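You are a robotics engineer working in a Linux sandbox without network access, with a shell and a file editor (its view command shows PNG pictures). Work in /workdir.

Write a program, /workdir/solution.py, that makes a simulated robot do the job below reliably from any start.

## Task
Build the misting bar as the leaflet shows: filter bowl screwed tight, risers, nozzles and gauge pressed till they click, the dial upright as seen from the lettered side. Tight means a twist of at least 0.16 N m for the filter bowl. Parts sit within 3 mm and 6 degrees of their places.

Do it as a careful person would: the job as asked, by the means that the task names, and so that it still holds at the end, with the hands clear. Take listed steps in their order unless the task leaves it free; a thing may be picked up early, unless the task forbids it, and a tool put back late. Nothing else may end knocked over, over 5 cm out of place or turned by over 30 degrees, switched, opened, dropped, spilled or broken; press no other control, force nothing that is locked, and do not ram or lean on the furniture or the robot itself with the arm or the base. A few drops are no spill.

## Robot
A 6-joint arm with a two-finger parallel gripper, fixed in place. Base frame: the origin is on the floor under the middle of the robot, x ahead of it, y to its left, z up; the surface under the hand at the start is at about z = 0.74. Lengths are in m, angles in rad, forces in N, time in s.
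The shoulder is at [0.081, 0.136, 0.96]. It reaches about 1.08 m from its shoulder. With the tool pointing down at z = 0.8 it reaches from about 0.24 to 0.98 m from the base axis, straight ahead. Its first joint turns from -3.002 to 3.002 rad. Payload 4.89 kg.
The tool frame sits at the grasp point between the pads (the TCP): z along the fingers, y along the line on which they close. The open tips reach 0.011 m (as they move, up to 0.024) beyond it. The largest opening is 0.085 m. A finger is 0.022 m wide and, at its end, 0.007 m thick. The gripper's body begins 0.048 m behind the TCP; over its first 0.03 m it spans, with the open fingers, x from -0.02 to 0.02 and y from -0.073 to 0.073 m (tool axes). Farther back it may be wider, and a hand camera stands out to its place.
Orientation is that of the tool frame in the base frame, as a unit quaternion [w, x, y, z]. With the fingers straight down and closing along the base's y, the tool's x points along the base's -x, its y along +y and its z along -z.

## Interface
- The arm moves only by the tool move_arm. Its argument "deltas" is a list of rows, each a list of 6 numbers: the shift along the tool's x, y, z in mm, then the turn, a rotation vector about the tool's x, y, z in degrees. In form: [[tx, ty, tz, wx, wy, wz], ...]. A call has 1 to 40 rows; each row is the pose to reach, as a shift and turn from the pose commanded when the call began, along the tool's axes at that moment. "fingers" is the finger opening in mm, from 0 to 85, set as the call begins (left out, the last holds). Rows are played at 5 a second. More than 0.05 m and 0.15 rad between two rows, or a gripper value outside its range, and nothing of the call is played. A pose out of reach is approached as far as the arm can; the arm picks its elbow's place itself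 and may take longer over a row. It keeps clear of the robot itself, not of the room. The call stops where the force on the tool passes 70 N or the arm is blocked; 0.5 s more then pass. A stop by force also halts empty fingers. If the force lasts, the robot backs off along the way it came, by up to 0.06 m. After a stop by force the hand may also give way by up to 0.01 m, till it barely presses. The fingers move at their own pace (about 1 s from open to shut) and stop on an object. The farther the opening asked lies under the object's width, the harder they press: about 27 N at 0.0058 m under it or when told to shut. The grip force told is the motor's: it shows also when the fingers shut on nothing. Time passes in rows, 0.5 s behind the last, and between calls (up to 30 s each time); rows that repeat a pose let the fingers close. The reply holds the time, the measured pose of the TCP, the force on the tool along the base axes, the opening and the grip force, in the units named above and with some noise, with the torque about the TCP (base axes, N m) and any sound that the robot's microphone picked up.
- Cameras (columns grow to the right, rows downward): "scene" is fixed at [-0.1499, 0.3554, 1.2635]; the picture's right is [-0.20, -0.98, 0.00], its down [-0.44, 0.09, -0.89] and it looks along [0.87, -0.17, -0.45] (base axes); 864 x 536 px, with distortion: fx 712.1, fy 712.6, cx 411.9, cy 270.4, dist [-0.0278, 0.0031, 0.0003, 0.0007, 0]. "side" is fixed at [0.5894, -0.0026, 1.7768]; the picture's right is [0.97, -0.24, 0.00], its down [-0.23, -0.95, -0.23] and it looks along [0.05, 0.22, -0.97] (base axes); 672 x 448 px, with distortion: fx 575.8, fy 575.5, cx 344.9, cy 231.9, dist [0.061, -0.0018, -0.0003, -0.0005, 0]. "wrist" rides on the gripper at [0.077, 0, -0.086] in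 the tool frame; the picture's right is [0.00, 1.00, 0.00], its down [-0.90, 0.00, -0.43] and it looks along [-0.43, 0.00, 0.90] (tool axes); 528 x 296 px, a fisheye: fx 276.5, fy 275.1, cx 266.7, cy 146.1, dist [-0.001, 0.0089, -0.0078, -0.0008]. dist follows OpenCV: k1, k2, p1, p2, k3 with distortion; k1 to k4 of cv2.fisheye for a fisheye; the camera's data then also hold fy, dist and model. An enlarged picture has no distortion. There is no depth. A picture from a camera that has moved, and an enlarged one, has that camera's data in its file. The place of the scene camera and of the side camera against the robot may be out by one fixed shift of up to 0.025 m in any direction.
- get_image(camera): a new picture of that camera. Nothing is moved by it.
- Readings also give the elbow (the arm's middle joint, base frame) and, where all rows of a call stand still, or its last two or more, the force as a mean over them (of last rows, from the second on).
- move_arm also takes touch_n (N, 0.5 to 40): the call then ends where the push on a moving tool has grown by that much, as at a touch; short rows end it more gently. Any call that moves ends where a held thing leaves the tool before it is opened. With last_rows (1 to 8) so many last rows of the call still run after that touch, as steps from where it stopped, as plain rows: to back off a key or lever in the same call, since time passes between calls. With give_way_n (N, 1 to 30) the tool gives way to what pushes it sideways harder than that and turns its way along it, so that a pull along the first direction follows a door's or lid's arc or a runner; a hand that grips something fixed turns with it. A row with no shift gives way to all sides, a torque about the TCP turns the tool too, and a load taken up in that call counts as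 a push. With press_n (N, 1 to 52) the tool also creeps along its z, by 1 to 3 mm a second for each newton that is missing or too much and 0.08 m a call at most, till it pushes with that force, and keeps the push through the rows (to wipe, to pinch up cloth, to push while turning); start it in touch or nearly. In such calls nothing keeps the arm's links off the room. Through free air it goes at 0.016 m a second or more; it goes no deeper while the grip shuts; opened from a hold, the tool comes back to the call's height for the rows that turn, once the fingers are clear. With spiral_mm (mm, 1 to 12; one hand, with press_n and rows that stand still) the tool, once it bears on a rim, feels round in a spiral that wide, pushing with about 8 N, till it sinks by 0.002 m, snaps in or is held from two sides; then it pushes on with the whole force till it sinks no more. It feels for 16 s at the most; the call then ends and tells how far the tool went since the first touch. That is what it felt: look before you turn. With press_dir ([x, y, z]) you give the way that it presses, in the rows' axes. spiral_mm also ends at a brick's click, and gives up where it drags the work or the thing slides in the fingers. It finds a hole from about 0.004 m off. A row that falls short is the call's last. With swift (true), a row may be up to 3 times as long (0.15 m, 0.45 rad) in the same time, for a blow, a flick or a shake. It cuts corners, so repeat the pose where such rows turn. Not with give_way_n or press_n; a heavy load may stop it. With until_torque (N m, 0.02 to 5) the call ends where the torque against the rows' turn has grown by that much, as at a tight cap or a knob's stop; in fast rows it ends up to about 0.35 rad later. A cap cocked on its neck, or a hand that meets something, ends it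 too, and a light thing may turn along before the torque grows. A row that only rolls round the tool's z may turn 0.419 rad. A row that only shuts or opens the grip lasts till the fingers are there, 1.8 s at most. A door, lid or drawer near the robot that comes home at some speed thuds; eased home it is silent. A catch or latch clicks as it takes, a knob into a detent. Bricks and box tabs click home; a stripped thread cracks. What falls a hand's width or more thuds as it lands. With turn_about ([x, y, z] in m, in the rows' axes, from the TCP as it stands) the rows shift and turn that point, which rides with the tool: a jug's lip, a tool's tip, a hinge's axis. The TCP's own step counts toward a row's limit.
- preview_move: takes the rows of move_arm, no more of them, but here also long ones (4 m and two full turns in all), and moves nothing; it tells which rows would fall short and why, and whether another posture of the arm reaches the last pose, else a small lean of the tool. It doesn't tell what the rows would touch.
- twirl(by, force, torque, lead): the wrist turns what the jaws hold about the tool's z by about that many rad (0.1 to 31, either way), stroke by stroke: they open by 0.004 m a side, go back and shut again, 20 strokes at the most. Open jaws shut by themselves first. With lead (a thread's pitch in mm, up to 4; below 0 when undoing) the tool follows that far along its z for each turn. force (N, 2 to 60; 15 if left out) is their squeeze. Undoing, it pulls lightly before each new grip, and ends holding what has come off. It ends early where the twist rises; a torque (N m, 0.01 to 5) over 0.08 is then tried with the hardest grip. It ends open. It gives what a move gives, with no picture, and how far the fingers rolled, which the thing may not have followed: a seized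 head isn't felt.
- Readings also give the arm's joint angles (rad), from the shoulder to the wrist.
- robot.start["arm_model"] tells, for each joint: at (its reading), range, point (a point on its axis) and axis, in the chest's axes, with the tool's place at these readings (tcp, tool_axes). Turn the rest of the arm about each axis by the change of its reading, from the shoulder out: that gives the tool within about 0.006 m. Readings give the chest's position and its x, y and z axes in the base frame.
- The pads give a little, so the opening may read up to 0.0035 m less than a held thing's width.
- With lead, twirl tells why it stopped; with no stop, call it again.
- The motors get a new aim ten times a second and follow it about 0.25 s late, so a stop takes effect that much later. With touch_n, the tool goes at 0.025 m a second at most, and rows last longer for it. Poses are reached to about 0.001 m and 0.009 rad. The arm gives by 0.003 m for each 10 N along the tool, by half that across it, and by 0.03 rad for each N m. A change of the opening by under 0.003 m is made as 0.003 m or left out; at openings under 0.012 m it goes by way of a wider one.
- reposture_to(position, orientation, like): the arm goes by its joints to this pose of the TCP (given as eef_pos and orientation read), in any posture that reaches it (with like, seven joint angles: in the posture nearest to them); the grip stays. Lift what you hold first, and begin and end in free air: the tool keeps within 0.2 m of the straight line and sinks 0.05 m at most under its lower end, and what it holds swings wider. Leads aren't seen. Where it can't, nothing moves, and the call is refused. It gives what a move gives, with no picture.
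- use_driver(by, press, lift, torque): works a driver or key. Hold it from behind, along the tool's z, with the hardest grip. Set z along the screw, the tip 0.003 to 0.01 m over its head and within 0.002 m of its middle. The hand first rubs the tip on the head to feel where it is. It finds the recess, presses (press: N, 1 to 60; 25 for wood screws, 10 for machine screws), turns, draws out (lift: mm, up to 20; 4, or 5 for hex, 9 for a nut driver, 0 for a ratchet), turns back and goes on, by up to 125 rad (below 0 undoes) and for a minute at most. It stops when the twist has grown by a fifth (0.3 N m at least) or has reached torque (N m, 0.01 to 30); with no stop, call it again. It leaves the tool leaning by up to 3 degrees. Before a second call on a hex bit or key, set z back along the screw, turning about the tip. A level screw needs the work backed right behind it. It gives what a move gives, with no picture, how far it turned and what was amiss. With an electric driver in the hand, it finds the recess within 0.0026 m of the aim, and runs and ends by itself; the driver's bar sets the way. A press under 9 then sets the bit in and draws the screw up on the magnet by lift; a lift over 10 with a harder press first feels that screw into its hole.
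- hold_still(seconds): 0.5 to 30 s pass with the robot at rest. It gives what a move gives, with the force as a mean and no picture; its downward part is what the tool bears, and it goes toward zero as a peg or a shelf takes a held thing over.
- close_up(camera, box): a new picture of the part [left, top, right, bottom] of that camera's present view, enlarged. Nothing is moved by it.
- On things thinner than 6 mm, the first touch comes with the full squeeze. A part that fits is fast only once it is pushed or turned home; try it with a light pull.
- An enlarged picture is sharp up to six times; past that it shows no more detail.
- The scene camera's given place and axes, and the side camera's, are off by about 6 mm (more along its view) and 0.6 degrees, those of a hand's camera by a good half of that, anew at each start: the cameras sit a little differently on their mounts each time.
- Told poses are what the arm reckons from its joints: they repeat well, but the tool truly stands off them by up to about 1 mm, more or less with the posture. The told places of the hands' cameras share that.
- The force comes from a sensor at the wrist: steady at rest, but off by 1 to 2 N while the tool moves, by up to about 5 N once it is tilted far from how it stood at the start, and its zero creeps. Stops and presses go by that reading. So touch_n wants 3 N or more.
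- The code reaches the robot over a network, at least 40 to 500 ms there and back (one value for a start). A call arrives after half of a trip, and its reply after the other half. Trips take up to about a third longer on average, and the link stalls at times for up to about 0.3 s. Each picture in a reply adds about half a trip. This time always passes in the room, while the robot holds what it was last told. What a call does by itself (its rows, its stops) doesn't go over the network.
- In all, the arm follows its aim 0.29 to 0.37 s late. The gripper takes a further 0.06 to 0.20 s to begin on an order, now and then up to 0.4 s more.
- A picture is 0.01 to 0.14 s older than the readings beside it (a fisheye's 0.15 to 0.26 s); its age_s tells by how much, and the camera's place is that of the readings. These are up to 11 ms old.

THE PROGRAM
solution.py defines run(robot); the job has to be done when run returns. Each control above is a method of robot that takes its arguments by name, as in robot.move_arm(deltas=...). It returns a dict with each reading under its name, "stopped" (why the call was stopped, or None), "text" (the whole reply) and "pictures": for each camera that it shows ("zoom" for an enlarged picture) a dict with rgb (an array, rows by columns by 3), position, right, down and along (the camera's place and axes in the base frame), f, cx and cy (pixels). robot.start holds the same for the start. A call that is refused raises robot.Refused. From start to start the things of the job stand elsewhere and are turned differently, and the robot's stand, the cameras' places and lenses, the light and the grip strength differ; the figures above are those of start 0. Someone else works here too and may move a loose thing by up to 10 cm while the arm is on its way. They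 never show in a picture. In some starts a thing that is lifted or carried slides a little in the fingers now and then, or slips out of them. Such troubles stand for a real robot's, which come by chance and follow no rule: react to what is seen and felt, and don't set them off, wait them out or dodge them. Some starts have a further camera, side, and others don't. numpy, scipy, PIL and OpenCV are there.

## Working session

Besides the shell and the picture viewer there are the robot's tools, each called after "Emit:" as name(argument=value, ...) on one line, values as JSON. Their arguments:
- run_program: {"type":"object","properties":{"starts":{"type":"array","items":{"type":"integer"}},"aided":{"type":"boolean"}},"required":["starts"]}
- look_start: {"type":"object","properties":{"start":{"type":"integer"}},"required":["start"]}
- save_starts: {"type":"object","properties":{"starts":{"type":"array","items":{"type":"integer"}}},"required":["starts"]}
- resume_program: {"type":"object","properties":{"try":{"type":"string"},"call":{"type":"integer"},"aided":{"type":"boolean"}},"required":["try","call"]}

Start 0 reads:
clock: 0.0
eef_pos: [0.5571, 0.0609, 1.0344]
orientation: [0.0, 0.0, 1.0, 0.0]
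force: [0.0, 0.0, 0.0]
torque: [0.0, 0.0, 0.0]
gripper_width: 0.0851
gripper_force: 0.0
joint angles: [-0.15, 0.014, 0.0, 1.836, 1.85, 1.571, -0.15]
elbow: [0.0669, 0.0059, 1.3851]
chest position: [-0.0, -0.0, 0.96]
chest axes: [[1.0, 0.0, 0.0], [0.0, 1.0, 0.0], [0.0, 0.0, 1.0]]
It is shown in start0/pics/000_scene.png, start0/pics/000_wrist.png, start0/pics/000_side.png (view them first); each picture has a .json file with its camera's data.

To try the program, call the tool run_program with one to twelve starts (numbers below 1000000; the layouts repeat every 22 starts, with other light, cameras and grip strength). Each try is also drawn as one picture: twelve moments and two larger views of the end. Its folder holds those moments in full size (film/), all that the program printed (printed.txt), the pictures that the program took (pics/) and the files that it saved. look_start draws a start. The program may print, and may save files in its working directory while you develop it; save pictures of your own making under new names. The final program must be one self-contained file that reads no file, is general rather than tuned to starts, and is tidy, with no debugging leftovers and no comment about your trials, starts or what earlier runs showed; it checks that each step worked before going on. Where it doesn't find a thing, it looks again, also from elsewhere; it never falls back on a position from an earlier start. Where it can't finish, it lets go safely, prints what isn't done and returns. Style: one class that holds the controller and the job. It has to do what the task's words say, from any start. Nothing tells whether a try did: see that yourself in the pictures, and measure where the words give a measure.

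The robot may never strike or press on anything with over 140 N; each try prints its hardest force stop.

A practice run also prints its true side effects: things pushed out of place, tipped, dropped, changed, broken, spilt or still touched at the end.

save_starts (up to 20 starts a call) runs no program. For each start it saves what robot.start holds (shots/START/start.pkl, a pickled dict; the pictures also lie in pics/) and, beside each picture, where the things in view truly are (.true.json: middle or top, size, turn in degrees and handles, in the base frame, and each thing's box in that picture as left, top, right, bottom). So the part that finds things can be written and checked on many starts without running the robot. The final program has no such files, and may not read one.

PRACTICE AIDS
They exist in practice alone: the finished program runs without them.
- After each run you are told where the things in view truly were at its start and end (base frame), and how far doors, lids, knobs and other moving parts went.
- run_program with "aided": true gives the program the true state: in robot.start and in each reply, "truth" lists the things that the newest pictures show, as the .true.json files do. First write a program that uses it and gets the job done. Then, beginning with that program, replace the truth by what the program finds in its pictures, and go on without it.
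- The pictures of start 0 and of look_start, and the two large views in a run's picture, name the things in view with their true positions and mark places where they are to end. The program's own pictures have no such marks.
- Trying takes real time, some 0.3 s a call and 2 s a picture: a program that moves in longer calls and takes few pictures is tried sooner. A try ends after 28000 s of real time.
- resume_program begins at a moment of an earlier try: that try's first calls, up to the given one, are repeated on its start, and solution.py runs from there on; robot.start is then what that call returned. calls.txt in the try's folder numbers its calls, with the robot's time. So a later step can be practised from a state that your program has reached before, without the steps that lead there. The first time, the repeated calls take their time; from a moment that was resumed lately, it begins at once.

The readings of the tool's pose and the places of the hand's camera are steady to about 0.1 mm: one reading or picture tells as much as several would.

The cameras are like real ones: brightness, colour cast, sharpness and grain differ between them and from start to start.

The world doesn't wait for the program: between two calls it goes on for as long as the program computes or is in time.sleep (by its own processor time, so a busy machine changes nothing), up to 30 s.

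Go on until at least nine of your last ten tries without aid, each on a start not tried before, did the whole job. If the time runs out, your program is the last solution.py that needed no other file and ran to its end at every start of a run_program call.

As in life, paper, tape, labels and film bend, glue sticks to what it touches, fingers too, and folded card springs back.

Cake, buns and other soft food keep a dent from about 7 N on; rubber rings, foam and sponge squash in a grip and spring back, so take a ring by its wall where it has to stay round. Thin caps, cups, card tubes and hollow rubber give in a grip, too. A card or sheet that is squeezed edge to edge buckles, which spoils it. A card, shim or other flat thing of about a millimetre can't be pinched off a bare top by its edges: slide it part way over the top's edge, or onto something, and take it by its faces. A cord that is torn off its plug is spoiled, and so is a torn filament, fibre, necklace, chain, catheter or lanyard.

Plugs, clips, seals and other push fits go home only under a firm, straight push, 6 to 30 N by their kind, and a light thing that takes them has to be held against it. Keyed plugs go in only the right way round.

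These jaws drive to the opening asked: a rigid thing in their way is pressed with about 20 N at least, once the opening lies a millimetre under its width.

```bash
cd /workdir; ls -laR . | head -50; nproc; free -g; python3 -c "import cv2, scipy, numpy; print(cv2.__version__, scipy.__version__, numpy.__version__)"; pip list 2>/dev/null
```

```text
.:
total 16
drwxr-xr-x  4 agent agent 4096 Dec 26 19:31 .
drwxr-xr-x 22 root  root  4096 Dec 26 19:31 ..
drwxr-xr-x  2 agent agent 4096 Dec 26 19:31 pics
drwxr-xr-x  3 agent agent 4096 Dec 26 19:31 start0

./pics:
total 8
drwxr-xr-x 2 agent agent 4096 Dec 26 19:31 .
drwxr-xr-x 4 agent agent 4096 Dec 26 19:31 ..

./start0:
total 12
drwxr-xr-x 3 agent agent 4096 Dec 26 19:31 .
drwxr-xr-x 4 agent agent 4096 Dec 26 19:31 ..
drwxr-xr-x 2 agent agent 4096 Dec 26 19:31 pics

./start0/pics:
total 1340
drwxr-xr-x 2 agent agent   4096 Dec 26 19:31 .
drwxr-xr-x 3 agent agent   4096 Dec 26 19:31 ..
-rw-r--r-- 1 agent agent    277 Jan  1  1970 000_scene.json
-rw-r--r-- 1 agent agent 617125 Jan  1  1970 000_scene.png
-rw-r--r-- 1 agent agent    275 Jan  1  1970 000_side.json
-rw-r--r-- 1 agent agent 455049 Jan  1  1970 000_side.png
-rw-r--r-- 1 agent agent    272 Jan  1  1970 000_wrist.json
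-rw-r--r-- 1 agent agent 272232 Jan  1  1970 000_wrist.png
2
               total        used        free      shared  buff/cache   available
Mem:               3           0           3           0           0           3
Swap:              0           0           0
4.12.0 1.16.1 2.3.5
```

View /workdir/start0/pics/000_scene.png

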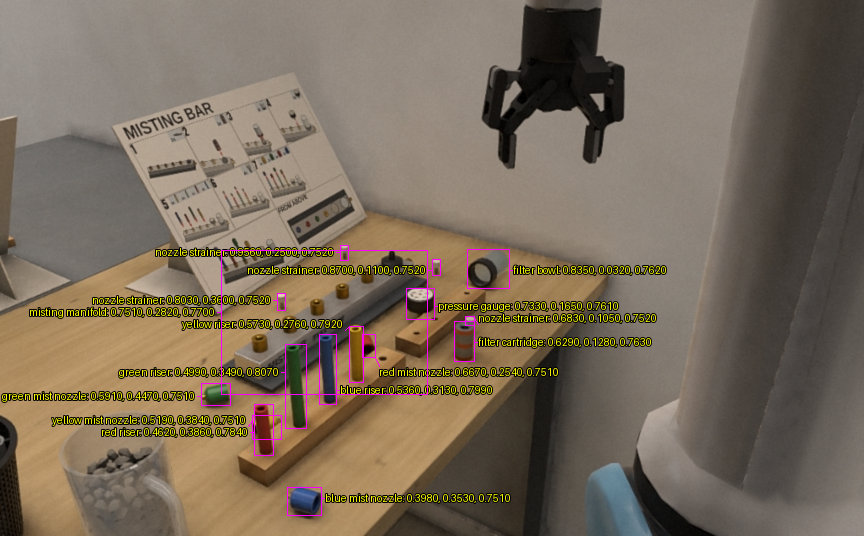

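View /workdir/start0/pics/000_wrist.png

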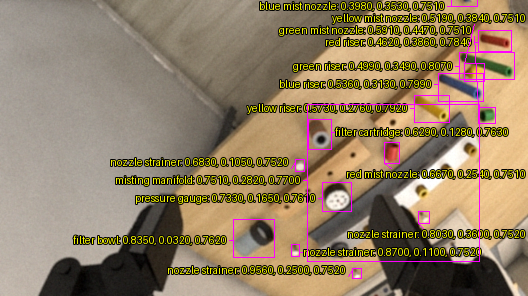

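View /workdir/start0/pics/000_side.png

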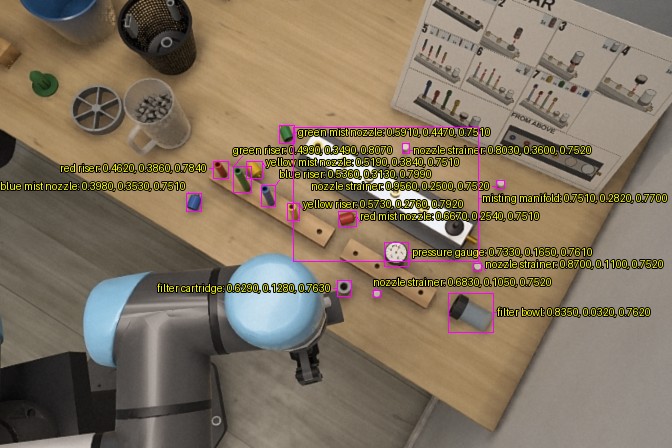

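Emit:
save_starts(starts=[0,1,2,3,4,5,6,7,8,9,10,11,12,13,14,15,16,17,18,19])

```text
shots/0: start.pkl, pics/000_scene.true.json, pics/000_wrist.true.json, pics/000_side.true.json
shots/1: start.pkl, pics/000_scene.true.json, pics/000_wrist.true.json, pics/000_side.true.json
shots/2: start.pkl, pics/000_scene.true.json, pics/000_wrist.true.json, pics/000_side.true.json
shots/3: start.pkl, pics/000_scene.true.json, pics/000_wrist.true.json, pics/000_side.true.json
shots/4: start.pkl, pics/000_scene.true.json, pics/000_wrist.true.json, pics/000_side.true.json
shots/5: start.pkl, pics/000_scene.true.json, pics/000_wrist.true.json, pics/000_side.true.json
shots/6: start.pkl, pics/000_scene.true.json, pics/000_wrist.true.json, pics/000_side.true.json
shots/7: start.pkl, pics/000_scene.true.json, pics/000_wrist.true.json, pics/000_side.true.json
shots/8: start.pkl, pics/000_scene.true.json, pics/000_wrist.true.json, pics/000_side.true.json
shots/9: start.pkl, pics/000_scene.true.json, pics/000_wrist.true.json, pics/000_side.true.json
shots/10: start.pkl, pics/000_scene.true.json, pics/000_wrist.true.json, pics/000_side.true.json
shots/11: start.pkl, pics/000_scene.true.json, pics/000_wrist.true.json, pics/000_side.true.json
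shots/12: start.pkl, pics/000_scene.true.json, pics/000_wrist.true.json, pics/000_side.true.json
shots/13: start.pkl, pics/000_scene.true.json, pics/000_wrist.true.json, pics/000_side.true.json
shots/14: start.pkl, pics/000_scene.true.json, pics/000_wrist.true.json, pics/000_side.true.json
shots/15: start.pkl, pics/000_scene.true.json, pics/000_wrist.true.json, pics/000_side.true.json
shots/16: start.pkl, pics/000_scene.true.json, pics/000_wrist.true.json, pics/000_side.true.json
shots/17: start.pkl, pics/000_scene.true.json, pics/000_wrist.true.json, pics/000_side.true.json
shots/18: start.pkl, pics/000_scene.true.json, pics/000_wrist.true.json, pics/000_side.true.json
shots/19: start.pkl, pics/000_scene.true.json, pics/000_wrist.true.json, pics/000_side.true.json
```

Emit:
save_starts(starts=[20,21,22,23,24,25])

```text
shots/20: start.pkl, pics/000_scene.true.json, pics/000_wrist.true.json, pics/000_side.true.json
shots/21: start.pkl, pics/000_scene.true.json, pics/000_wrist.true.json, pics/000_side.true.json
shots/22: start.pkl, pics/000_scene.true.json, pics/000_wrist.true.json, pics/000_side.true.json
shots/23: start.pkl, pics/000_scene.true.json, pics/000_wrist.true.json, pics/000_side.true.json
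shots/24: start.pkl, pics/000_scene.true.json, pics/000_wrist.true.json, pics/000_side.true.json
shots/25: start.pkl, pics/000_scene.true.json, pics/000_wrist.true.json, pics/000_side.true.json
```

```bash
cd /workdir; cat start0/pics/*.json; ls -R shots | head -40; cat shots/0/pics/000_scene.true.json
```

```text
{"position": [-0.1499, 0.3554, 1.2635], "right": [-0.1964, -0.9805, 0.0], "down": [-0.4449, 0.0891, -0.8911], "along": [0.8738, -0.175, -0.4537], "f": 712.1, "cx": 411.9, "cy": 270.4, "fy": 712.6, "dist": [-0.0278, 0.0031, 0.0003, 0.0007, 0], "model": "radial", "age_s": 0.113}{"position": [0.5894, -0.0026, 1.7768], "right": [0.9713, -0.2379, 0.0], "down": [-0.2318, -0.9461, -0.2264], "along": [0.0539, 0.2199, -0.974], "f": 575.8, "cx": 344.9, "cy": 231.9, "fy": 575.5, "dist": [0.061, -0.0018, -0.0003, -0.0005, 0], "model": "radial", "age_s": 0.1}{"position": [0.4802, 0.0613, 1.1203], "right": [-0.0005, 1.0, 0.0006], "down": [0.9026, 0.0003, 0.4304], "along": [0.4304, 0.0007, -0.9026], "f": 276.5, "cx": 266.7, "cy": 146.1, "fy": 275.1, "dist": [-0.001, 0.0089, -0.0078, -0.0008], "model": "fisheye", "age_s": 0.203}shots:
0
1
10
11
12
13
14
15
16
17
18
19
2
20
21
22
23
24
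25
3
4
5
6
7
8
9

shots/0:
pics
start.pkl

shots/0/pics:
000_scene.json
000_scene.png
000_scene.true.json
000_side.json
000_side.png
000_side.true.json
000_wrist.json
{"time_s": 0.0, "things": [{"name": "nozzle strainer", "centre": [0.87, 0.11, 0.752], "size": [0.012, 0.012, 0.024], "yaw": 108.0, "tilt": 0, "foot_top_z": [0.74, 0.764], "box": [432, 259, 440, 275]}, {"name": "nozzle strainer", "centre": [0.683, 0.105, 0.752], "size": [0.012, 0.012, 0.024], "yaw": 121.0, "tilt": 0, "foot_top_z": [0.74, 0.764], "box": [465, 316, 474, 325]}, {"name": "nozzle strainer", "centre": [0.956, 0.25, 0.752], "size": [0.012, 0.012, 0.024], "yaw": 73.0, "tilt": 0, "foot_top_z": [0.74, 0.764], "box": [340, 245, 348, 260]}, {"name": "nozzle strainer", "centre": [0.803, 0.36, 0.752], "size": [0.012, 0.012, 0.024], "yaw": -39.0, "tilt": 0, "foot_top_z": [0.74, 0.764], "box": [277, 293, 285, 310]}, {"name": "filter cartridge", "centre": [0.629, 0.128, 0.763], "size": [0.024, 0.024, 0.046], "yaw": 88.0, "tilt": 0, "foot_top_z": [0.74, 0.786], "box": [454, 321, 474, 361]}, {"name": "blue riser", "centre": [0.536, 0.313, 0.799], "size": [0.014, 0.014, 0.099], "yaw": -45.0, "tilt": 0, "foot_top_z": [0.75, 0.849], "box": [319, 334, 336, 404]}, {"name": "blue mist nozzle", "centre": [0.398, 0.353, 0.751], "size": [0.022, 0.022, 0.031], "yaw": 58.0, "tilt": 90, "foot_top_z": [0.74, 0.762], "box": [287, 487, 321, 515]}, {"name": "red riser", "centre": [0.462, 0.386, 0.784], "size": [0.014, 0.014, 0.069], "yaw": -45.0, "tilt": 0, "foot_top_z": [0.75, 0.819], "box": [254, 404, 273, 455]}, {"name": "red mist nozzle", "centre": [0.667, 0.254, 0.751], "size": [0.022, 0.022, 0.031], "yaw": 3.0, "tilt": 90, "foot_top_z": [0.74, 0.762], "box": [362, 334, 375, 357]}, {"name": "green riser", "centre": [0.499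, 0.349, 0.807], "size": [0.014, 0.014, 0.114], "yaw": -45.0, "tilt": 0, "foot_top_z": [0.75, 0.864], "box": [285, 344, 306, 428]}, {"name": "green mist nozzle", "centre": [0.591, 0.447, 0.751], "size": [0.022, 0.022, 0.031], "yaw": 101.0, "tilt": 90, "foot_top_z": [0.74, 0.762], "box": [201, 383, 230, 405]}, {"name": "yellow riser", "centre": [0.573, 0.276, 0.792], "size": [0.014, 0.014, 0.084], "yaw": -45.0, "tilt": 0, "foot_top_z": [0.75, 0.834], "box": [349, 326, 363, 382]}, {"name": "yellow mist nozzle", "centre": [0.519, 0.384, 0.751], "size": [0.022, 0.022, 0.031], "yaw": -65.0, "tilt": 90, "foot_top_z": [0.74, 0.762], "box": [252, 415, 281, 439]}, {"name": "pressure gauge", "centre": [0.733, 0.165, 0.761], "size": [0.04, 0.04, 0.042], "yaw": -177.0, "tilt": 0, "foot_top_z": [0.74, 0.782], "box": [406, 288, 434, 319]}, {"name": "filter bowl", "centre": [0.835, 0.032, 0.762], "size": [0.045, 0.045, 0.066], "yaw": -43.0, "tilt": 92, "foot_top_z": [0.738, 0.786], "box": [467, 249, 509, 288]}, {"name": "misting manifold", "centre": [0.751, 0.282, 0.77], "size": [0.365, 0.09, 0.06], "yaw": -45.0, "tilt": 0, "foot_top_z": [0.74, 0.8], "box": [221, 250, 427, 394]}]}
```

```bash
cd /workdir; cat > /tmp/a.py <<'E'
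import pickle, json, numpy as np
d=pickle.load(open('shots/0/start.pkl','rb'))
for k,v in d.items():
    if k!='pictures': print(k,':',v)
for k,v in d['pictures'].items(): print(k,{a:(b.shape if a=='rgb' else b) for a,b in v.items()})
for s in range(26):
    d=pickle.load(open(f'shots/{s}/start.pkl','rb'))
    print(s,d['eef_pos'],d['orientation'],d['arm_model']['joints'][0] if 0 else '',{k:(v['rgb'].shape[:2],np.round(v['position'],2).tolist(),v['f'],v.get('model')) for k,v in d['pictures'].items()})
E
python3 /tmp/a.py
```

```text
stopped : None
text : clock: 0.0
eef_pos: [0.5571, 0.0609, 1.0344]
orientation: [0.0, 0.0, 1.0, 0.0]
force: [0.0, 0.0, 0.0]
torque: [0.0, 0.0, 0.0]
gripper_width: 0.0851
gripper_force: 0.0
joint angles: [-0.15, 0.014, 0.0, 1.836, 1.85, 1.571, -0.15]
elbow: [0.0669, 0.0059, 1.3851]
chest position: [-0.0, -0.0, 0.96]
chest axes: [[1.0, 0.0, 0.0], [0.0, 1.0, 0.0], [0.0, 0.0, 1.0]]
clock : 0.0
eef_pos : [0.5571, 0.0609, 1.0344]
orientation : [0.0, 0.0, 1.0, 0.0]
force : [0.0, 0.0, 0.0]
torque : [0.0, 0.0, 0.0]
gripper_width : 0.0851
gripper_force : 0.0
joint angles : [-0.15, 0.014, 0.0, 1.836, 1.85, 1.571, -0.15]
elbow : [0.0669, 0.0059, 1.3851]
chest position : [-0.0, -0.0, 0.96]
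chest axes : [[1.0, 0.0, 0.0], [0.0, 1.0, 0.0], [0.0, 0.0, 1.0]]
arm_model : {'at': [-0.14975, 0.01396, 0.0, 1.83678, 1.85022, 1.5708, -0.14975], 'range': [[-2.96706, 2.96706], [-1.65806, 1.95477], [0.0, 0.0], [0.03491, 2.86234], [-1.15192, 4.76475], [-2.96706, 2.96706], [-3.05433, 3.05433]], 'point': [[0.06, 0.0, 0.0], [0.0806, 0.1365, 0.0], [0.0806, 0.1365, 0.0], [0.0669, 0.006, 0.425], [0.4394, -0.0501, 0.3166], [0.4584, 0.0754, 0.3166], [0.5572, 0.0605, 0.2166]], 'axis': [[0.0, 0.0, 1.0], [0.1491, 0.9888, 0.0], [0.0, 0.0, 0.0], [0.1491, 0.9888, 0.0], [-0.1491, -0.9888, 0.0], [-0.9888, 0.1491, 0.0006], [-0.0006, 0.0002, -1.0]], 'slides': [False, False, False, False, False, False, False], 'tcp': [0.5571, 0.0606, 0.0745], 'tool_axes': [[-1.0, 0.0, 0.0006], [0.0, 1.0, 0.0002], [-0.0006, 0.0002, -1.0]]}
scene {'position': array([-0.1499,  0.3554,  1.2635]), 'right': array([-0.1964, -0.9805,  0.    ]), 'down': array([-0.4449,  0.0891, -0.8911]), 'along': array([ 0.8738, -0.175 , -0.4537]), 'f': 712.1, 'cx': 411.9, 'cy': 270.4, 'fy': 712.6, 'dist': array([-0.0278,  0.0031,  0.0003,  0.0007,  0.    ]), 'model': 'radial', 'age_s': 0.113, 'rgb': (536, 864, 3)}
wrist {'position': array([0.4802, 0.0613, 1.1203]), 'right': array([-5.e-04,  1.e+00,  6.e-04]), 'down': array([9.026e-01, 3.000e-04, 4.304e-01]), 'along': array([ 4.304e-01,  7.000e-04, -9.026e-01]), 'f': 276.5, 'cx': 266.7, 'cy': 146.1, 'fy': 275.1, 'dist': array([-0.001 ,  0.0089, -0.0078, -0.0008]), 'model': 'fisheye', 'age_s': 0.203, 'rgb': (296, 528, 3)}
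side {'position': array([ 0.5894, -0.0026,  1.7768]), 'right': array([ 0.9713, -0.2379,  0.    ]), 'down': array([-0.2318, -0.9461, -0.2264]), 'along': array([ 0.0539,  0.2199, -0.974 ]), 'f': 575.8, 'cx': 344.9, 'cy': 231.9, 'fy': 575.5, 'dist': array([ 0.061 , -0.0018, -0.0003, -0.0005,  0.    ]), 'model': 'radial', 'age_s': 0.1, 'rgb': (448, 672, 3)}
0 [0.5571, 0.0609, 1.0344] [0.0, 0.0, 1.0, 0.0]  {'scene': ((536, 864), [-0.15, 0.36, 1.26], 712.1, 'radial'), 'wrist': ((296, 528), [0.48, 0.06, 1.12], 276.5, 'fisheye'), 'side': ((448, 672), [0.59, -0.0, 1.78], 575.8, 'radial')}
1 [-0.1585, 0.4522, 1.0605] [0.0, -0.001, 1.0, 0.0]  {'scene': ((536, 864), [-0.19, 1.43, 1.26], 727.0, 'radial'), 'wrist': ((296, 528), [-0.24, 0.45, 1.15], 276.5, 'fisheye'), 'side': ((448, 672), [0.3, 0.53, 1.85], 510.4, 'radial')}
2 [0.5694, 0.0861, 0.9913] [0.0, 0.001, 1.0, -0.001]  {'scene': ((536, 864), [0.1, 0.46, 1.16], 727.0, 'radial'), 'wrist': ((296, 528), [0.49, 0.09, 1.08], 276.5, 'fisheye'), 'side': ((448, 672), [0.43, -0.35, 1.77], 515.7, 'radial')}
3 [0.5717, -0.2903, 1.0424] [0.0, 0.0, 1.0, 0.0]  {'scene': ((536, 864), [0.52, 0.36, 1.2], 727.0, 'radial'), 'wrist': ((296, 528), [0.49, -0.29, 1.13], 276.5, 'fisheye'), 'side': ((448, 672), [0.03, -0.35, 1.71], 585.0, 'radial')}
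4 [0.5278, 0.1876, 1.0681] [0.0, 0.0, 1.0, 0.001]  {'scene': ((536, 864), [-0.45, 0.51, 1.2], 727.0, 'radial'), 'wrist': ((296, 528), [0.45, 0.19, 1.15], 276.5, 'fisheye'), 'side': ((448, 672), [0.18, 0.43, 1.78], 529.8, 'radial')}
5 [0.3556, 0.3836, 0.9958] [0.001, -0.001, 1.0, 0.001]  {'scene': ((536, 864), [-0.29, 0.71, 1.18], 673.9, 'radial'), 'wrist': ((296, 528), [0.28, 0.38, 1.08], 276.5, 'fisheye'), 'side': ((448, 672), [-0.2, 0.24, 1.81], 610.6, 'radial')}
6 [0.2095, 0.5967, 1.0339] [0.0, 0.0, 1.0, 0.0]  {'scene': ((536, 864), [-0.24, 0.12, 1.24], 724.0, 'radial'), 'wrist': ((296, 528), [0.13, 0.6, 1.12], 276.5, 'fisheye'), 'side': ((448, 672), [0.57, 0.77, 1.75], 547.2, 'radial')}
7 [0.2076, 0.4464, 1.0896] [0.0, 0.0, 1.0, 0.0]  {'scene': ((536, 864), [-0.37, 0.17, 1.07], 727.0, 'radial'), 'wrist': ((296, 528), [0.13, 0.45, 1.18], 276.5, 'fisheye'), 'side': ((448, 672), [0.36, 0.53, 1.77], 588.1, 'radial')}
8 [0.3933, -0.4545, 1.0399] [-0.001, 0.0, 1.0, 0.0]  {'scene': ((536, 864), [0.75, 0.47, 1.05], 727.0, 'radial'), 'wrist': ((296, 528), [0.32, -0.46, 1.13], 276.5, 'fisheye'), 'side': ((448, 672), [0.35, -0.4, 1.76], 415.0, 'radial')}
9 [0.3941, 0.3408, 1.0609] [0.0, -0.001, 1.0, 0.0]  {'scene': ((536, 864), [-0.48, 0.99, 1.21], 692.2, 'radial'), 'wrist': ((296, 528), [0.32, 0.34, 1.15], 276.5, 'fisheye'), 'side': ((448, 672), [0.26, 0.29, 1.77], 577.4, 'radial')}
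10 [0.0612, 0.527, 1.0218] [0.0, 0.0, 1.0, 0.0]  {'scene': ((536, 864), [-0.18, 1.15, 1.23], 665.5, 'radial'), 'wrist': ((296, 528), [-0.02, 0.53, 1.11], 276.5, 'fisheye'), 'side': ((448, 672), [0.29, 0.31, 1.71], 514.3, 'radial')}
11 [-0.161, 0.5803, 0.9927] [0.0, -0.001, 1.0, 0.0]  {'scene': ((536, 864), [-0.42, 0.13, 1.24], 727.0, 'radial'), 'wrist': ((296, 528), [-0.24, 0.58, 1.08], 276.5, 'fisheye'), 'side': ((448, 672), [0.18, 0.4, 1.77], 500.0, 'radial')}
12 [0.4628, 0.3373, 1.0236] [0.0, 0.001, 1.0, 0.0]  {'scene': ((536, 864), [-0.31, 0.34, 1.22], 727.0, 'radial'), 'wrist': ((296, 528), [0.39, 0.34, 1.11], 276.5, 'fisheye'), 'side': ((448, 672), [0.36, 0.27, 1.71], 557.8, 'radial')}
13 [0.1156, -0.458, 1.0244] [0.001, -0.001, 1.0, 0.0]  {'scene': ((536, 864), [0.65, 0.05, 1.28], 679.5, 'radial'), 'wrist': ((296, 528), [0.04, -0.46, 1.11], 276.5, 'fisheye'), 'side': ((448, 672), [0.01, -0.56, 1.8], 610.6, 'radial')}
14 [-0.1177, 0.4783, 1.0908] [-0.001, 0.0, 1.0, 0.0]  {'scene': ((536, 864), [-0.3, 0.07, 1.29], 727.0, 'radial'), 'wrist': ((296, 528), [-0.19, 0.48, 1.18], 276.5, 'fisheye'), 'side': ((448, 672), [0.26, 0.44, 1.81], 491.2, 'radial')}
15 [0.4527, 0.3678, 1.0882] [0.001, -0.001, 1.0, 0.001]  {'scene': ((536, 864), [-0.27, 0.71, 1.2], 727.0, 'radial'), 'wrist': ((296, 528), [0.38, 0.37, 1.17], 276.5, 'fisheye'), 'side': ((448, 672), [0.19, 0.53, 1.72], 475.2, 'radial')}
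16 [0.5392, 0.3498, 1.0616] [-0.001, 0.0, 1.0, 0.001]  {'scene': ((536, 864), [-0.38, 0.17, 1.15], 727.0, 'radial'), 'wrist': ((296, 528), [0.46, 0.35, 1.15], 276.5, 'fisheye'), 'side': ((448, 672), [0.4, 0.34, 1.74], 610.6, 'radial')}
17 [0.1313, 0.4124, 1.0371] [0.0, 0.0, 1.0, 0.0]  {'scene': ((536, 864), [-0.33, 0.27, 1.26], 687.0, 'radial'), 'wrist': ((296, 528), [0.05, 0.41, 1.12], 276.5, 'fisheye'), 'side': ((448, 672), [0.48, 0.26, 2.09], 610.6, 'radial')}
18 [0.0636, 0.461, 1.0016] [0.0, 0.0, 1.0, -0.001]  {'scene': ((536, 864), [-0.49, 0.48, 1.25], 727.0, 'radial'), 'wrist': ((296, 528), [-0.01, 0.46, 1.09], 276.5, 'fisheye'), 'side': ((448, 672), [0.27, 0.49, 1.82], 494.9, 'radial')}
19 [0.0946, 0.6282, 1.0063] [0.0, 0.0, 1.0, 0.0]  {'scene': ((536, 864), [-0.34, 0.33, 1.13], 727.0, 'radial'), 'wrist': ((296, 528), [0.02, 0.63, 1.09], 276.5, 'fisheye'), 'side': ((448, 672), [0.47, 0.39, 1.75], 525.8, 'radial')}
20 [0.5263, 0.194, 1.0407] [0.001, 0.0, 1.0, 0.001]  {'scene': ((536, 864), [-0.37, 0.25, 1.2], 713.9, 'radial'), 'wrist': ((296, 528), [0.45, 0.19, 1.13], 276.5, 'fisheye'), 'side': ((448, 672), [0.56, 0.34, 1.81], 610.6, 'radial')}
21 [0.2063, -0.4539, 1.0921] [0.0, 0.0, 1.0, -0.001]  {'scene': ((536, 864), [0.44, 0.34, 1.21], 726.2, 'radial'), 'wrist': ((296, 528), [0.13, -0.45, 1.18], 276.5, 'fisheye'), 'side': ((448, 672), [0.31, -0.15, 1.73], 443.9, 'radial')}
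22 [0.2502, 0.5595, 1.0006] [0.0, 0.0, 1.0, 0.0]  {'scene': ((536, 864), [-0.33, 0.53, 1.2], 727.0, 'radial'), 'wrist': ((296, 528), [0.17, 0.56, 1.09], 276.5, 'fisheye'), 'side': ((448, 672), [0.38, 0.07, 1.84], 442.9, 'radial')}
23 [-0.1959, 0.5177, 1.004] [0.0, 0.0, 1.0, 0.0]  {'scene': ((536, 864), [-0.33, 0.05, 1.24], 727.0, 'radial'), 'wrist': ((296, 528), [-0.27, 0.52, 1.09], 276.5, 'fisheye'), 'side': ((448, 672), [0.16, 0.5, 1.83], 539.3, 'radial')}
24 [0.5465, -0.33, 1.0751] [0.0, 0.0, 1.0, 0.0]  {'scene': ((536, 864), [0.16, 0.46, 1.24], 727.0, 'radial'), 'wrist': ((296, 528), [0.47, -0.33, 1.16], 276.5, 'fisheye'), 'side': ((448, 672), [0.3, -0.02, 1.72], 487.2, 'radial')}
25 [0.4386, -0.3321, 0.997] [0.0, 0.0, 1.0, 0.0]  {'scene': ((536, 864), [0.75, 0.25, 1.23], 727.0, 'radial'), 'wrist': ((296, 528), [0.36, -0.33, 1.08], 276.5, 'fisheye'), 'side': ((448, 672), [0.47, -0.42, 2.12], 610.6, 'radial')}
```

```bash
cd /workdir; cat > solution.py <<'E'
from PIL import Image
def run(robot):
    r=robot.close_up(camera='scene',box=[105,65,375,300])
    print(r['text'])
    print({k:v for k,v in r['pictures']['zoom'].items() if k!='rgb'}, r['pictures']['zoom']['rgb'].shape)
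    r=robot.close_up(camera='scene',box=[120,90,240,210])
    r=robot.close_up(camera='scene',box=[210,70,330,190])
    r=robot.close_up(camera='scene',box=[150,170,280,290])
    r=robot.close_up(camera='scene',box=[240,140,370,260])
    r=robot.close_up(camera='scene',box=[190,230,530,520])
    r=robot.close_up(camera='side',box=[385,0,672,190])
    r=robot.close_up(camera='side',box=[280,110,520,340])
    print(r['text'])
E
```

```text
(no output)
```

Emit:
run_program(starts=[0], aided=true)

```text
start 0: the program ran to its end; ended at 4 s after 8 calls; force stops 0; side effects: none; picture: runs/003_start0/film.png
truly, at the start (base frame, m): nozzle strainer middle [0.87, 0.11, 0.752], turned 108.0 degrees; nozzle strainer middle [0.683, 0.105, 0.752], turned 121.0 degrees; nozzle strainer middle [0.956, 0.25, 0.752], turned 73.0 degrees; nozzle strainer middle [0.803, 0.36, 0.752], turned -39.0 degrees; filter cartridge middle [0.629, 0.128, 0.763], turned 88.0 degrees; blue riser middle [0.536, 0.313, 0.799], turned -45.0 degrees; blue mist nozzle middle [0.398, 0.353, 0.751], turned 58.0 degrees; red riser middle [0.462, 0.386, 0.784], turned -45.0 degrees; red mist nozzle middle [0.667, 0.254, 0.751], turned 3.0 degrees; green riser middle [0.499, 0.349, 0.807], turned -45.0 degrees; green mist nozzle middle [0.591, 0.447, 0.751], turned 101.0 degrees; yellow riser middle [0.573, 0.276, 0.792], turned -45.0 degrees; yellow mist nozzle middle [0.519, 0.384, 0.751], turned -65.0 degrees; pressure gauge middle [0.733, 0.165, 0.761], turned -177.0 degrees; filter bowl middle [0.835, 0.032, 0.762], turned -43.0 degrees; misting manifold middle [0.751, 0.282, 0.77], turned -45.0 degrees
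truly, at the end (base frame, m): nozzle strainer middle [0.87, 0.11, 0.752], turned 108.0 degrees; nozzle strainer middle [0.683, 0.105, 0.752], turned 121.0 degrees; nozzle strainer middle [0.956, 0.25, 0.752], turned 73.0 degrees; nozzle strainer middle [0.803, 0.36, 0.752], turned -39.0 degrees; filter cartridge middle [0.629, 0.128, 0.763], turned 88.0 degrees; blue riser middle [0.536, 0.313, 0.799], turned -45.0 degrees; blue mist nozzle middle [0.398, 0.353, 0.751], turned 58.0 degrees; red riser middle [0.462, 0.386, 0.784], turned -45.0 degrees; red mist nozzle middle [0.667, 0.254, 0.751], turned 3.0 degrees; green riser middle [0.499, 0.349, 0.807], turned -45.0 degrees; green mist nozzle middle [0.591, 0.447, 0.751], turned 101.0 degrees; yellow riser middle [0.573, 0.276, 0.792], turned -45.0 degrees; yellow mist nozzle middle [0.519, 0.384, 0.751], turned -65.0 degrees; pressure gauge middle [0.733, 0.165, 0.761], turned -177.0 degrees; filter bowl middle [0.835, 0.032, 0.762], turned -43.0 degrees; misting manifold middle [0.751, 0.282, 0.77], turned -45.0 degrees
2.27 times; it has an f, cx and cy of its own
{'position': array([-0.1499,  0.3554,  1.2635]), 'right': array([-0.1964, -0.9805,  0.    ]), 'down': array([-0.4449,  0.0891, -0.8911]), 'along': array([ 0.8738, -0.175 , -0.4537]), 'f': 1617.5, 'cx': 825.4, 'cy': 470.1, 'age_s': 0.113} (538, 864, 3)
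1.95 times; it has an f, cx and cy of its own
```

```bash
cd /workdir; ls -R runs | head -60; cat runs/003_start0/calls.txt
```

```text
runs:
003_start0

runs/003_start0:
calls.txt
film
film.png
pics
printed.txt
solution.py

runs/003_start0/film:
00_0s.png
01_0s.png
02_0s.png
03_0s.png
04_0s.png
05_0s.png
06_4s.png
07_4s.png
08_4s.png
09_4s.png
10_4s.png
11_4s.png

runs/003_start0/pics:
000_scene.json
000_scene.png
000_side.json
000_side.png
000_wrist.json
000_wrist.png
001_zoom.json
001_zoom.png
002_zoom.json
002_zoom.png
003_zoom.json
003_zoom.png
004_zoom.json
004_zoom.png
005_zoom.json
005_zoom.png
006_zoom.json
006_zoom.png
007_zoom.json
007_zoom.png
008_zoom.json
008_zoom.png
1 0.2 s close_up
2 0.7 s close_up
3 1.1 s close_up
4 1.6 s close_up
5 2.0 s close_up
6 2.5 s close_up
7 2.9 s close_up
8 3.4 s close_up
```

View /workdir/runs/003_start0/film.png

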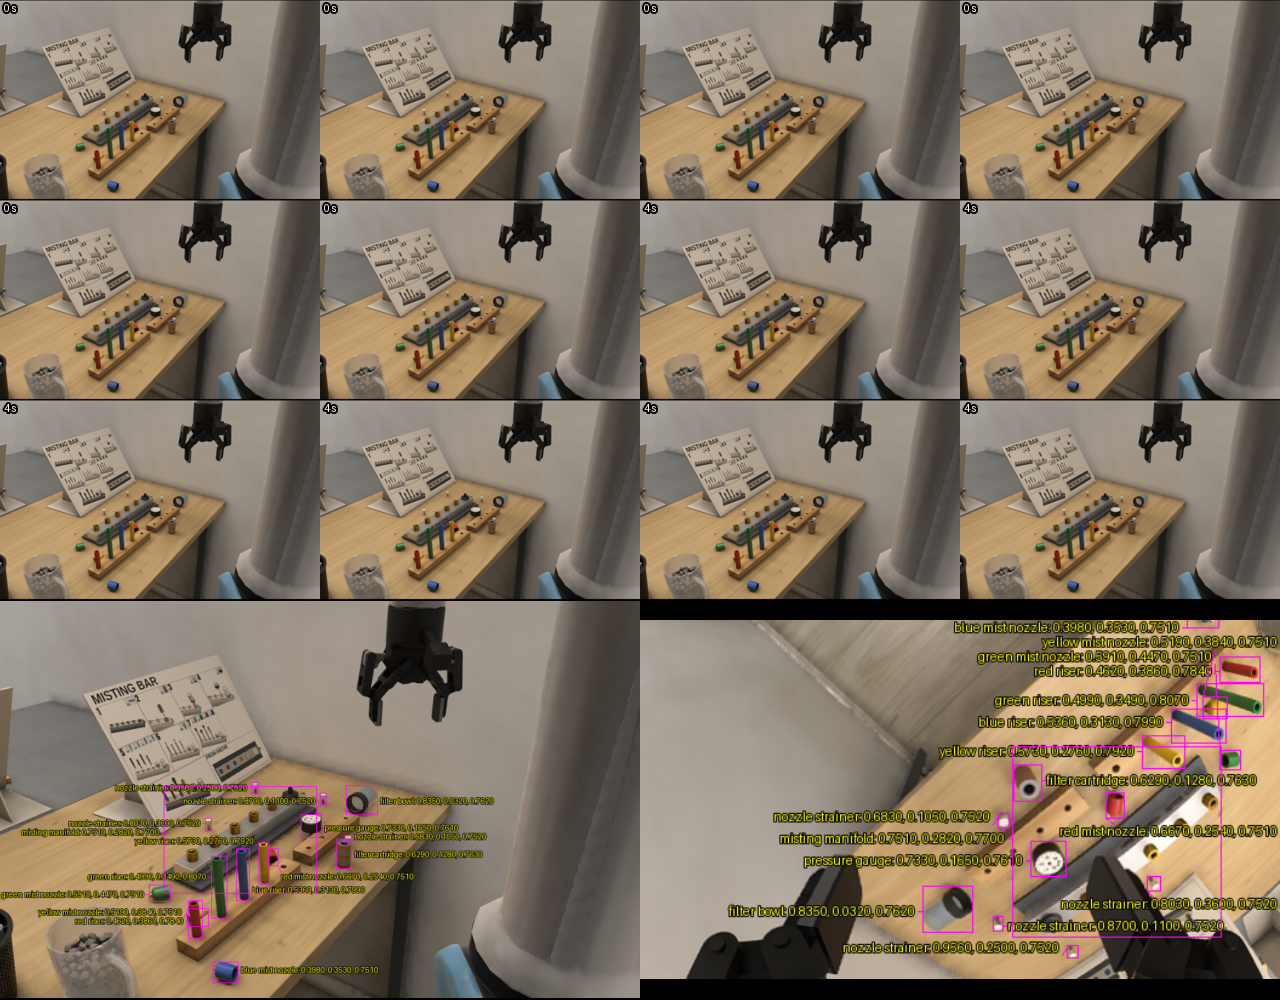

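View /workdir/runs/003_start0/pics/001_zoom.png

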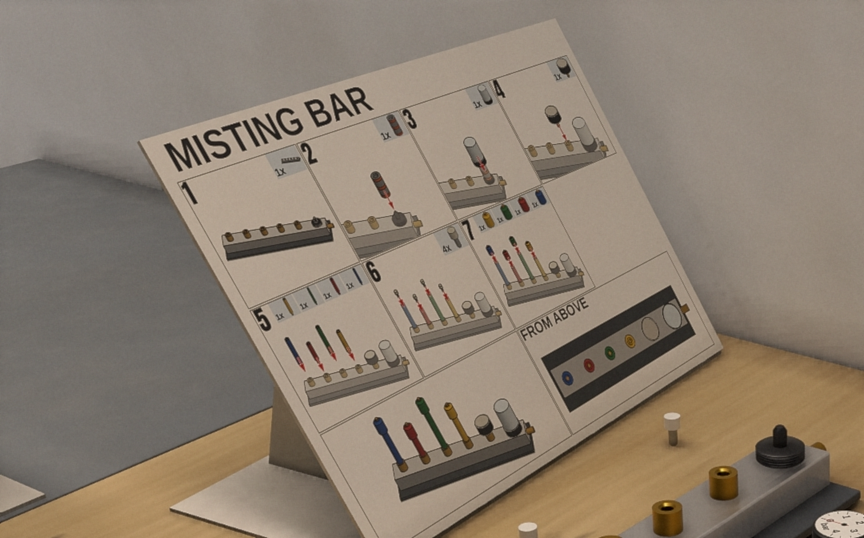

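View /workdir/runs/003_start0/pics/007_zoom.png

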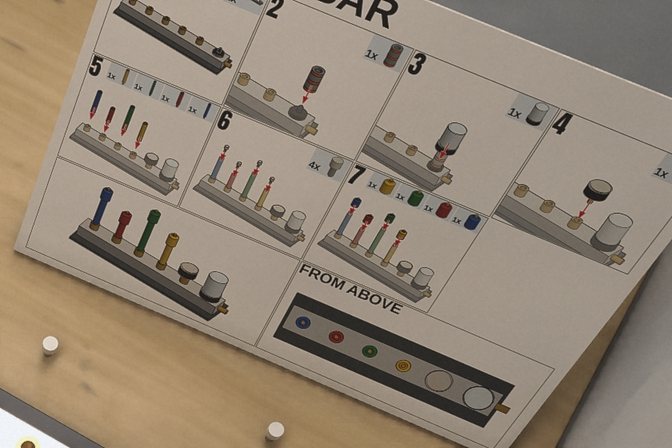

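View /workdir/runs/003_start0/pics/006_zoom.png

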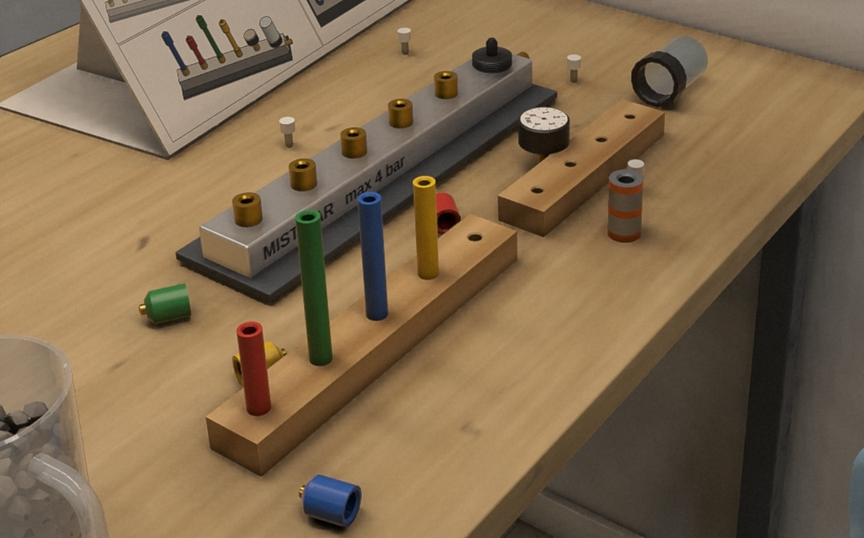

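View /workdir/runs/003_start0/pics/003_zoom.png

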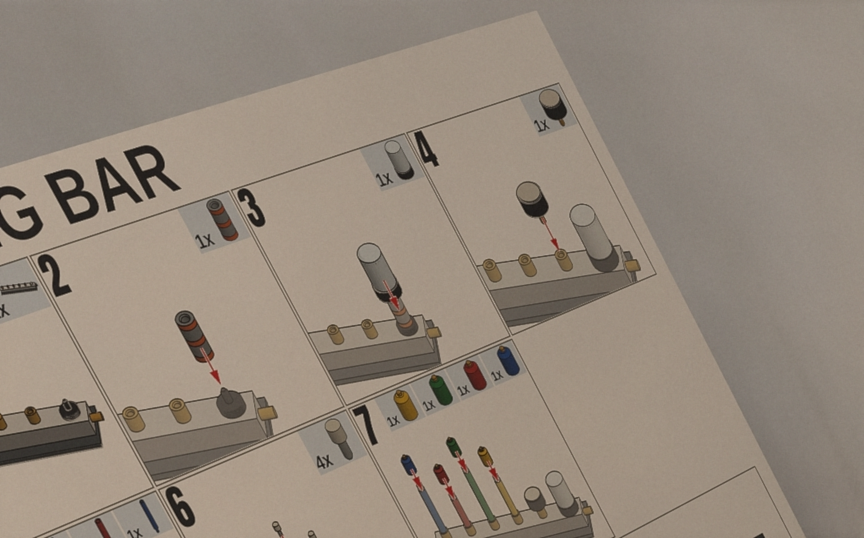

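View /workdir/runs/003_start0/pics/005_zoom.png

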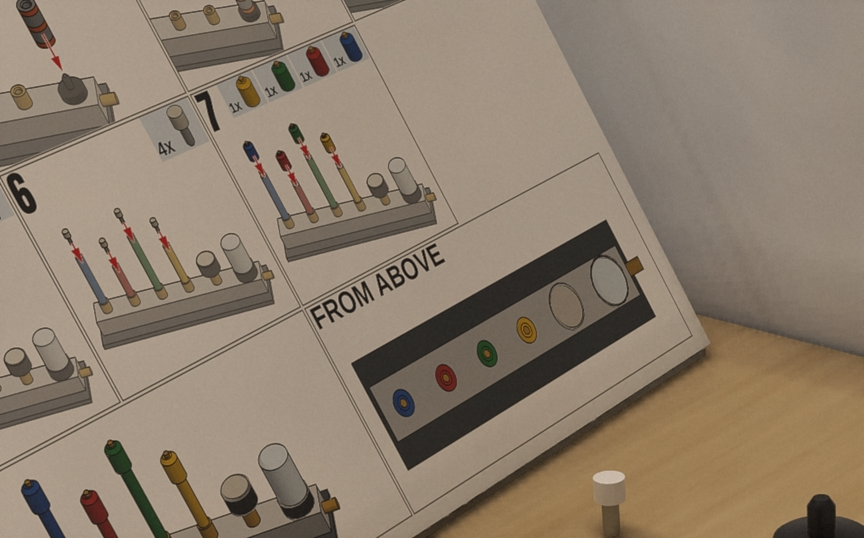

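```bash
cd /workdir; cat > /tmp/a.py <<'E'
import pickle, json, numpy as np, cv2
for s in range(26):
    T={}
    for c in ['scene','side','wrist']:
        for t in json.load(open(f'shots/{s}/pics/000_{c}.true.json'))['things']:
            T[(t['name'],tuple(t['centre']))]=t
    m=[t for t in T.values() if 'manifold' in t['name']][0]
    a=np.radians(m['yaw']);R=np.array([[np.cos(a),np.sin(a)],[-np.sin(a),np.cos(a)]])
    print('START',s,'manifold',m['centre'],m['size'],m['yaw'],'n',len(T), 'dist %.2f'%np.hypot(*m['centre'][:2]))
    if s in (0,1,2,3,4,5,22,23):
      for k,t in sorted(T.items()):
        print('   ',t['name'],np.round(R@(np.array(t['centre'][:2])-m['centre'][:2]),3),t['centre'][2],t['size'],t['yaw'],t['tilt'],t['foot_top_z'],{a:b for a,b in t.items() if a not in('name','centre','size','yaw','tilt','foot_top_z','box')})
for g in range(0,24,6):
    ims=[cv2.imread(f'shots/{s}/pics/000_scene.png') for s in range(g,g+6)]
    cv2.imwrite(f'pics/sc{g}.png',np.vstack([np.hstack(ims[i:i+2]) for i in (0,2,4)]))
E
python3 /tmp/a.py
```

```text
START 0 manifold [0.751, 0.282, 0.77] [0.365, 0.09, 0.06] -45.0 n 16 dist 0.80
    blue mist nozzle [-0.3   -0.199] 0.751 [0.022, 0.022, 0.031] 58.0 90 [0.74, 0.762] {}
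    blue riser [-0.174 -0.13 ] 0.799 [0.014, 0.014, 0.099] -45.0 0 [0.75, 0.849] {}
    filter bowl [ 0.236 -0.117] 0.762 [0.045, 0.045, 0.066] -43.0 92 [0.738, 0.786] {}
    filter cartridge [ 0.023 -0.195] 0.763 [0.024, 0.024, 0.046] 88.0 0 [0.74, 0.786] {}
    green mist nozzle [-0.23   0.004] 0.751 [0.022, 0.022, 0.031] 101.0 90 [0.74, 0.762] {}
    green riser [-0.226 -0.131] 0.807 [0.014, 0.014, 0.114] -45.0 0 [0.75, 0.864] {}
    misting manifold [0. 0.] 0.77 [0.365, 0.09, 0.06] -45.0 0 [0.74, 0.8] {}
    nozzle strainer [ 0.077 -0.173] 0.752 [0.012, 0.012, 0.024] 121.0 0 [0.74, 0.764] {}
    nozzle strainer [-0.018  0.092] 0.752 [0.012, 0.012, 0.024] -39.0 0 [0.74, 0.764] {}
    nozzle strainer [ 0.206 -0.037] 0.752 [0.012, 0.012, 0.024] 108.0 0 [0.74, 0.764] {}
    nozzle strainer [0.168 0.122] 0.752 [0.012, 0.012, 0.024] 73.0 0 [0.74, 0.764] {}
    pressure gauge [ 0.07  -0.095] 0.761 [0.04, 0.04, 0.042] -177.0 0 [0.74, 0.782] {}
    red mist nozzle [-0.04  -0.079] 0.751 [0.022, 0.022, 0.031] 3.0 90 [0.74, 0.762] {}
    red riser [-0.278 -0.131] 0.784 [0.014, 0.014, 0.069] -45.0 0 [0.75, 0.819] {}
    yellow mist nozzle [-0.236 -0.092] 0.751 [0.022, 0.022, 0.031] -65.0 90 [0.74, 0.762] {}
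    yellow riser [-0.122 -0.13 ] 0.792 [0.014, 0.014, 0.084] -45.0 0 [0.75, 0.834] {}Traceback (most recent call last):
  File "/tmp/a.py", line 7, in <module>
    m=[t for t in T.values() if 'manifold' in t['name']][0]
      ~~~~~~~~~~~~~~~~~~~~~~~~~~~~~~~~~~~~~~~~~~~~~~~~~~^^^
IndexError: list index out of range
```

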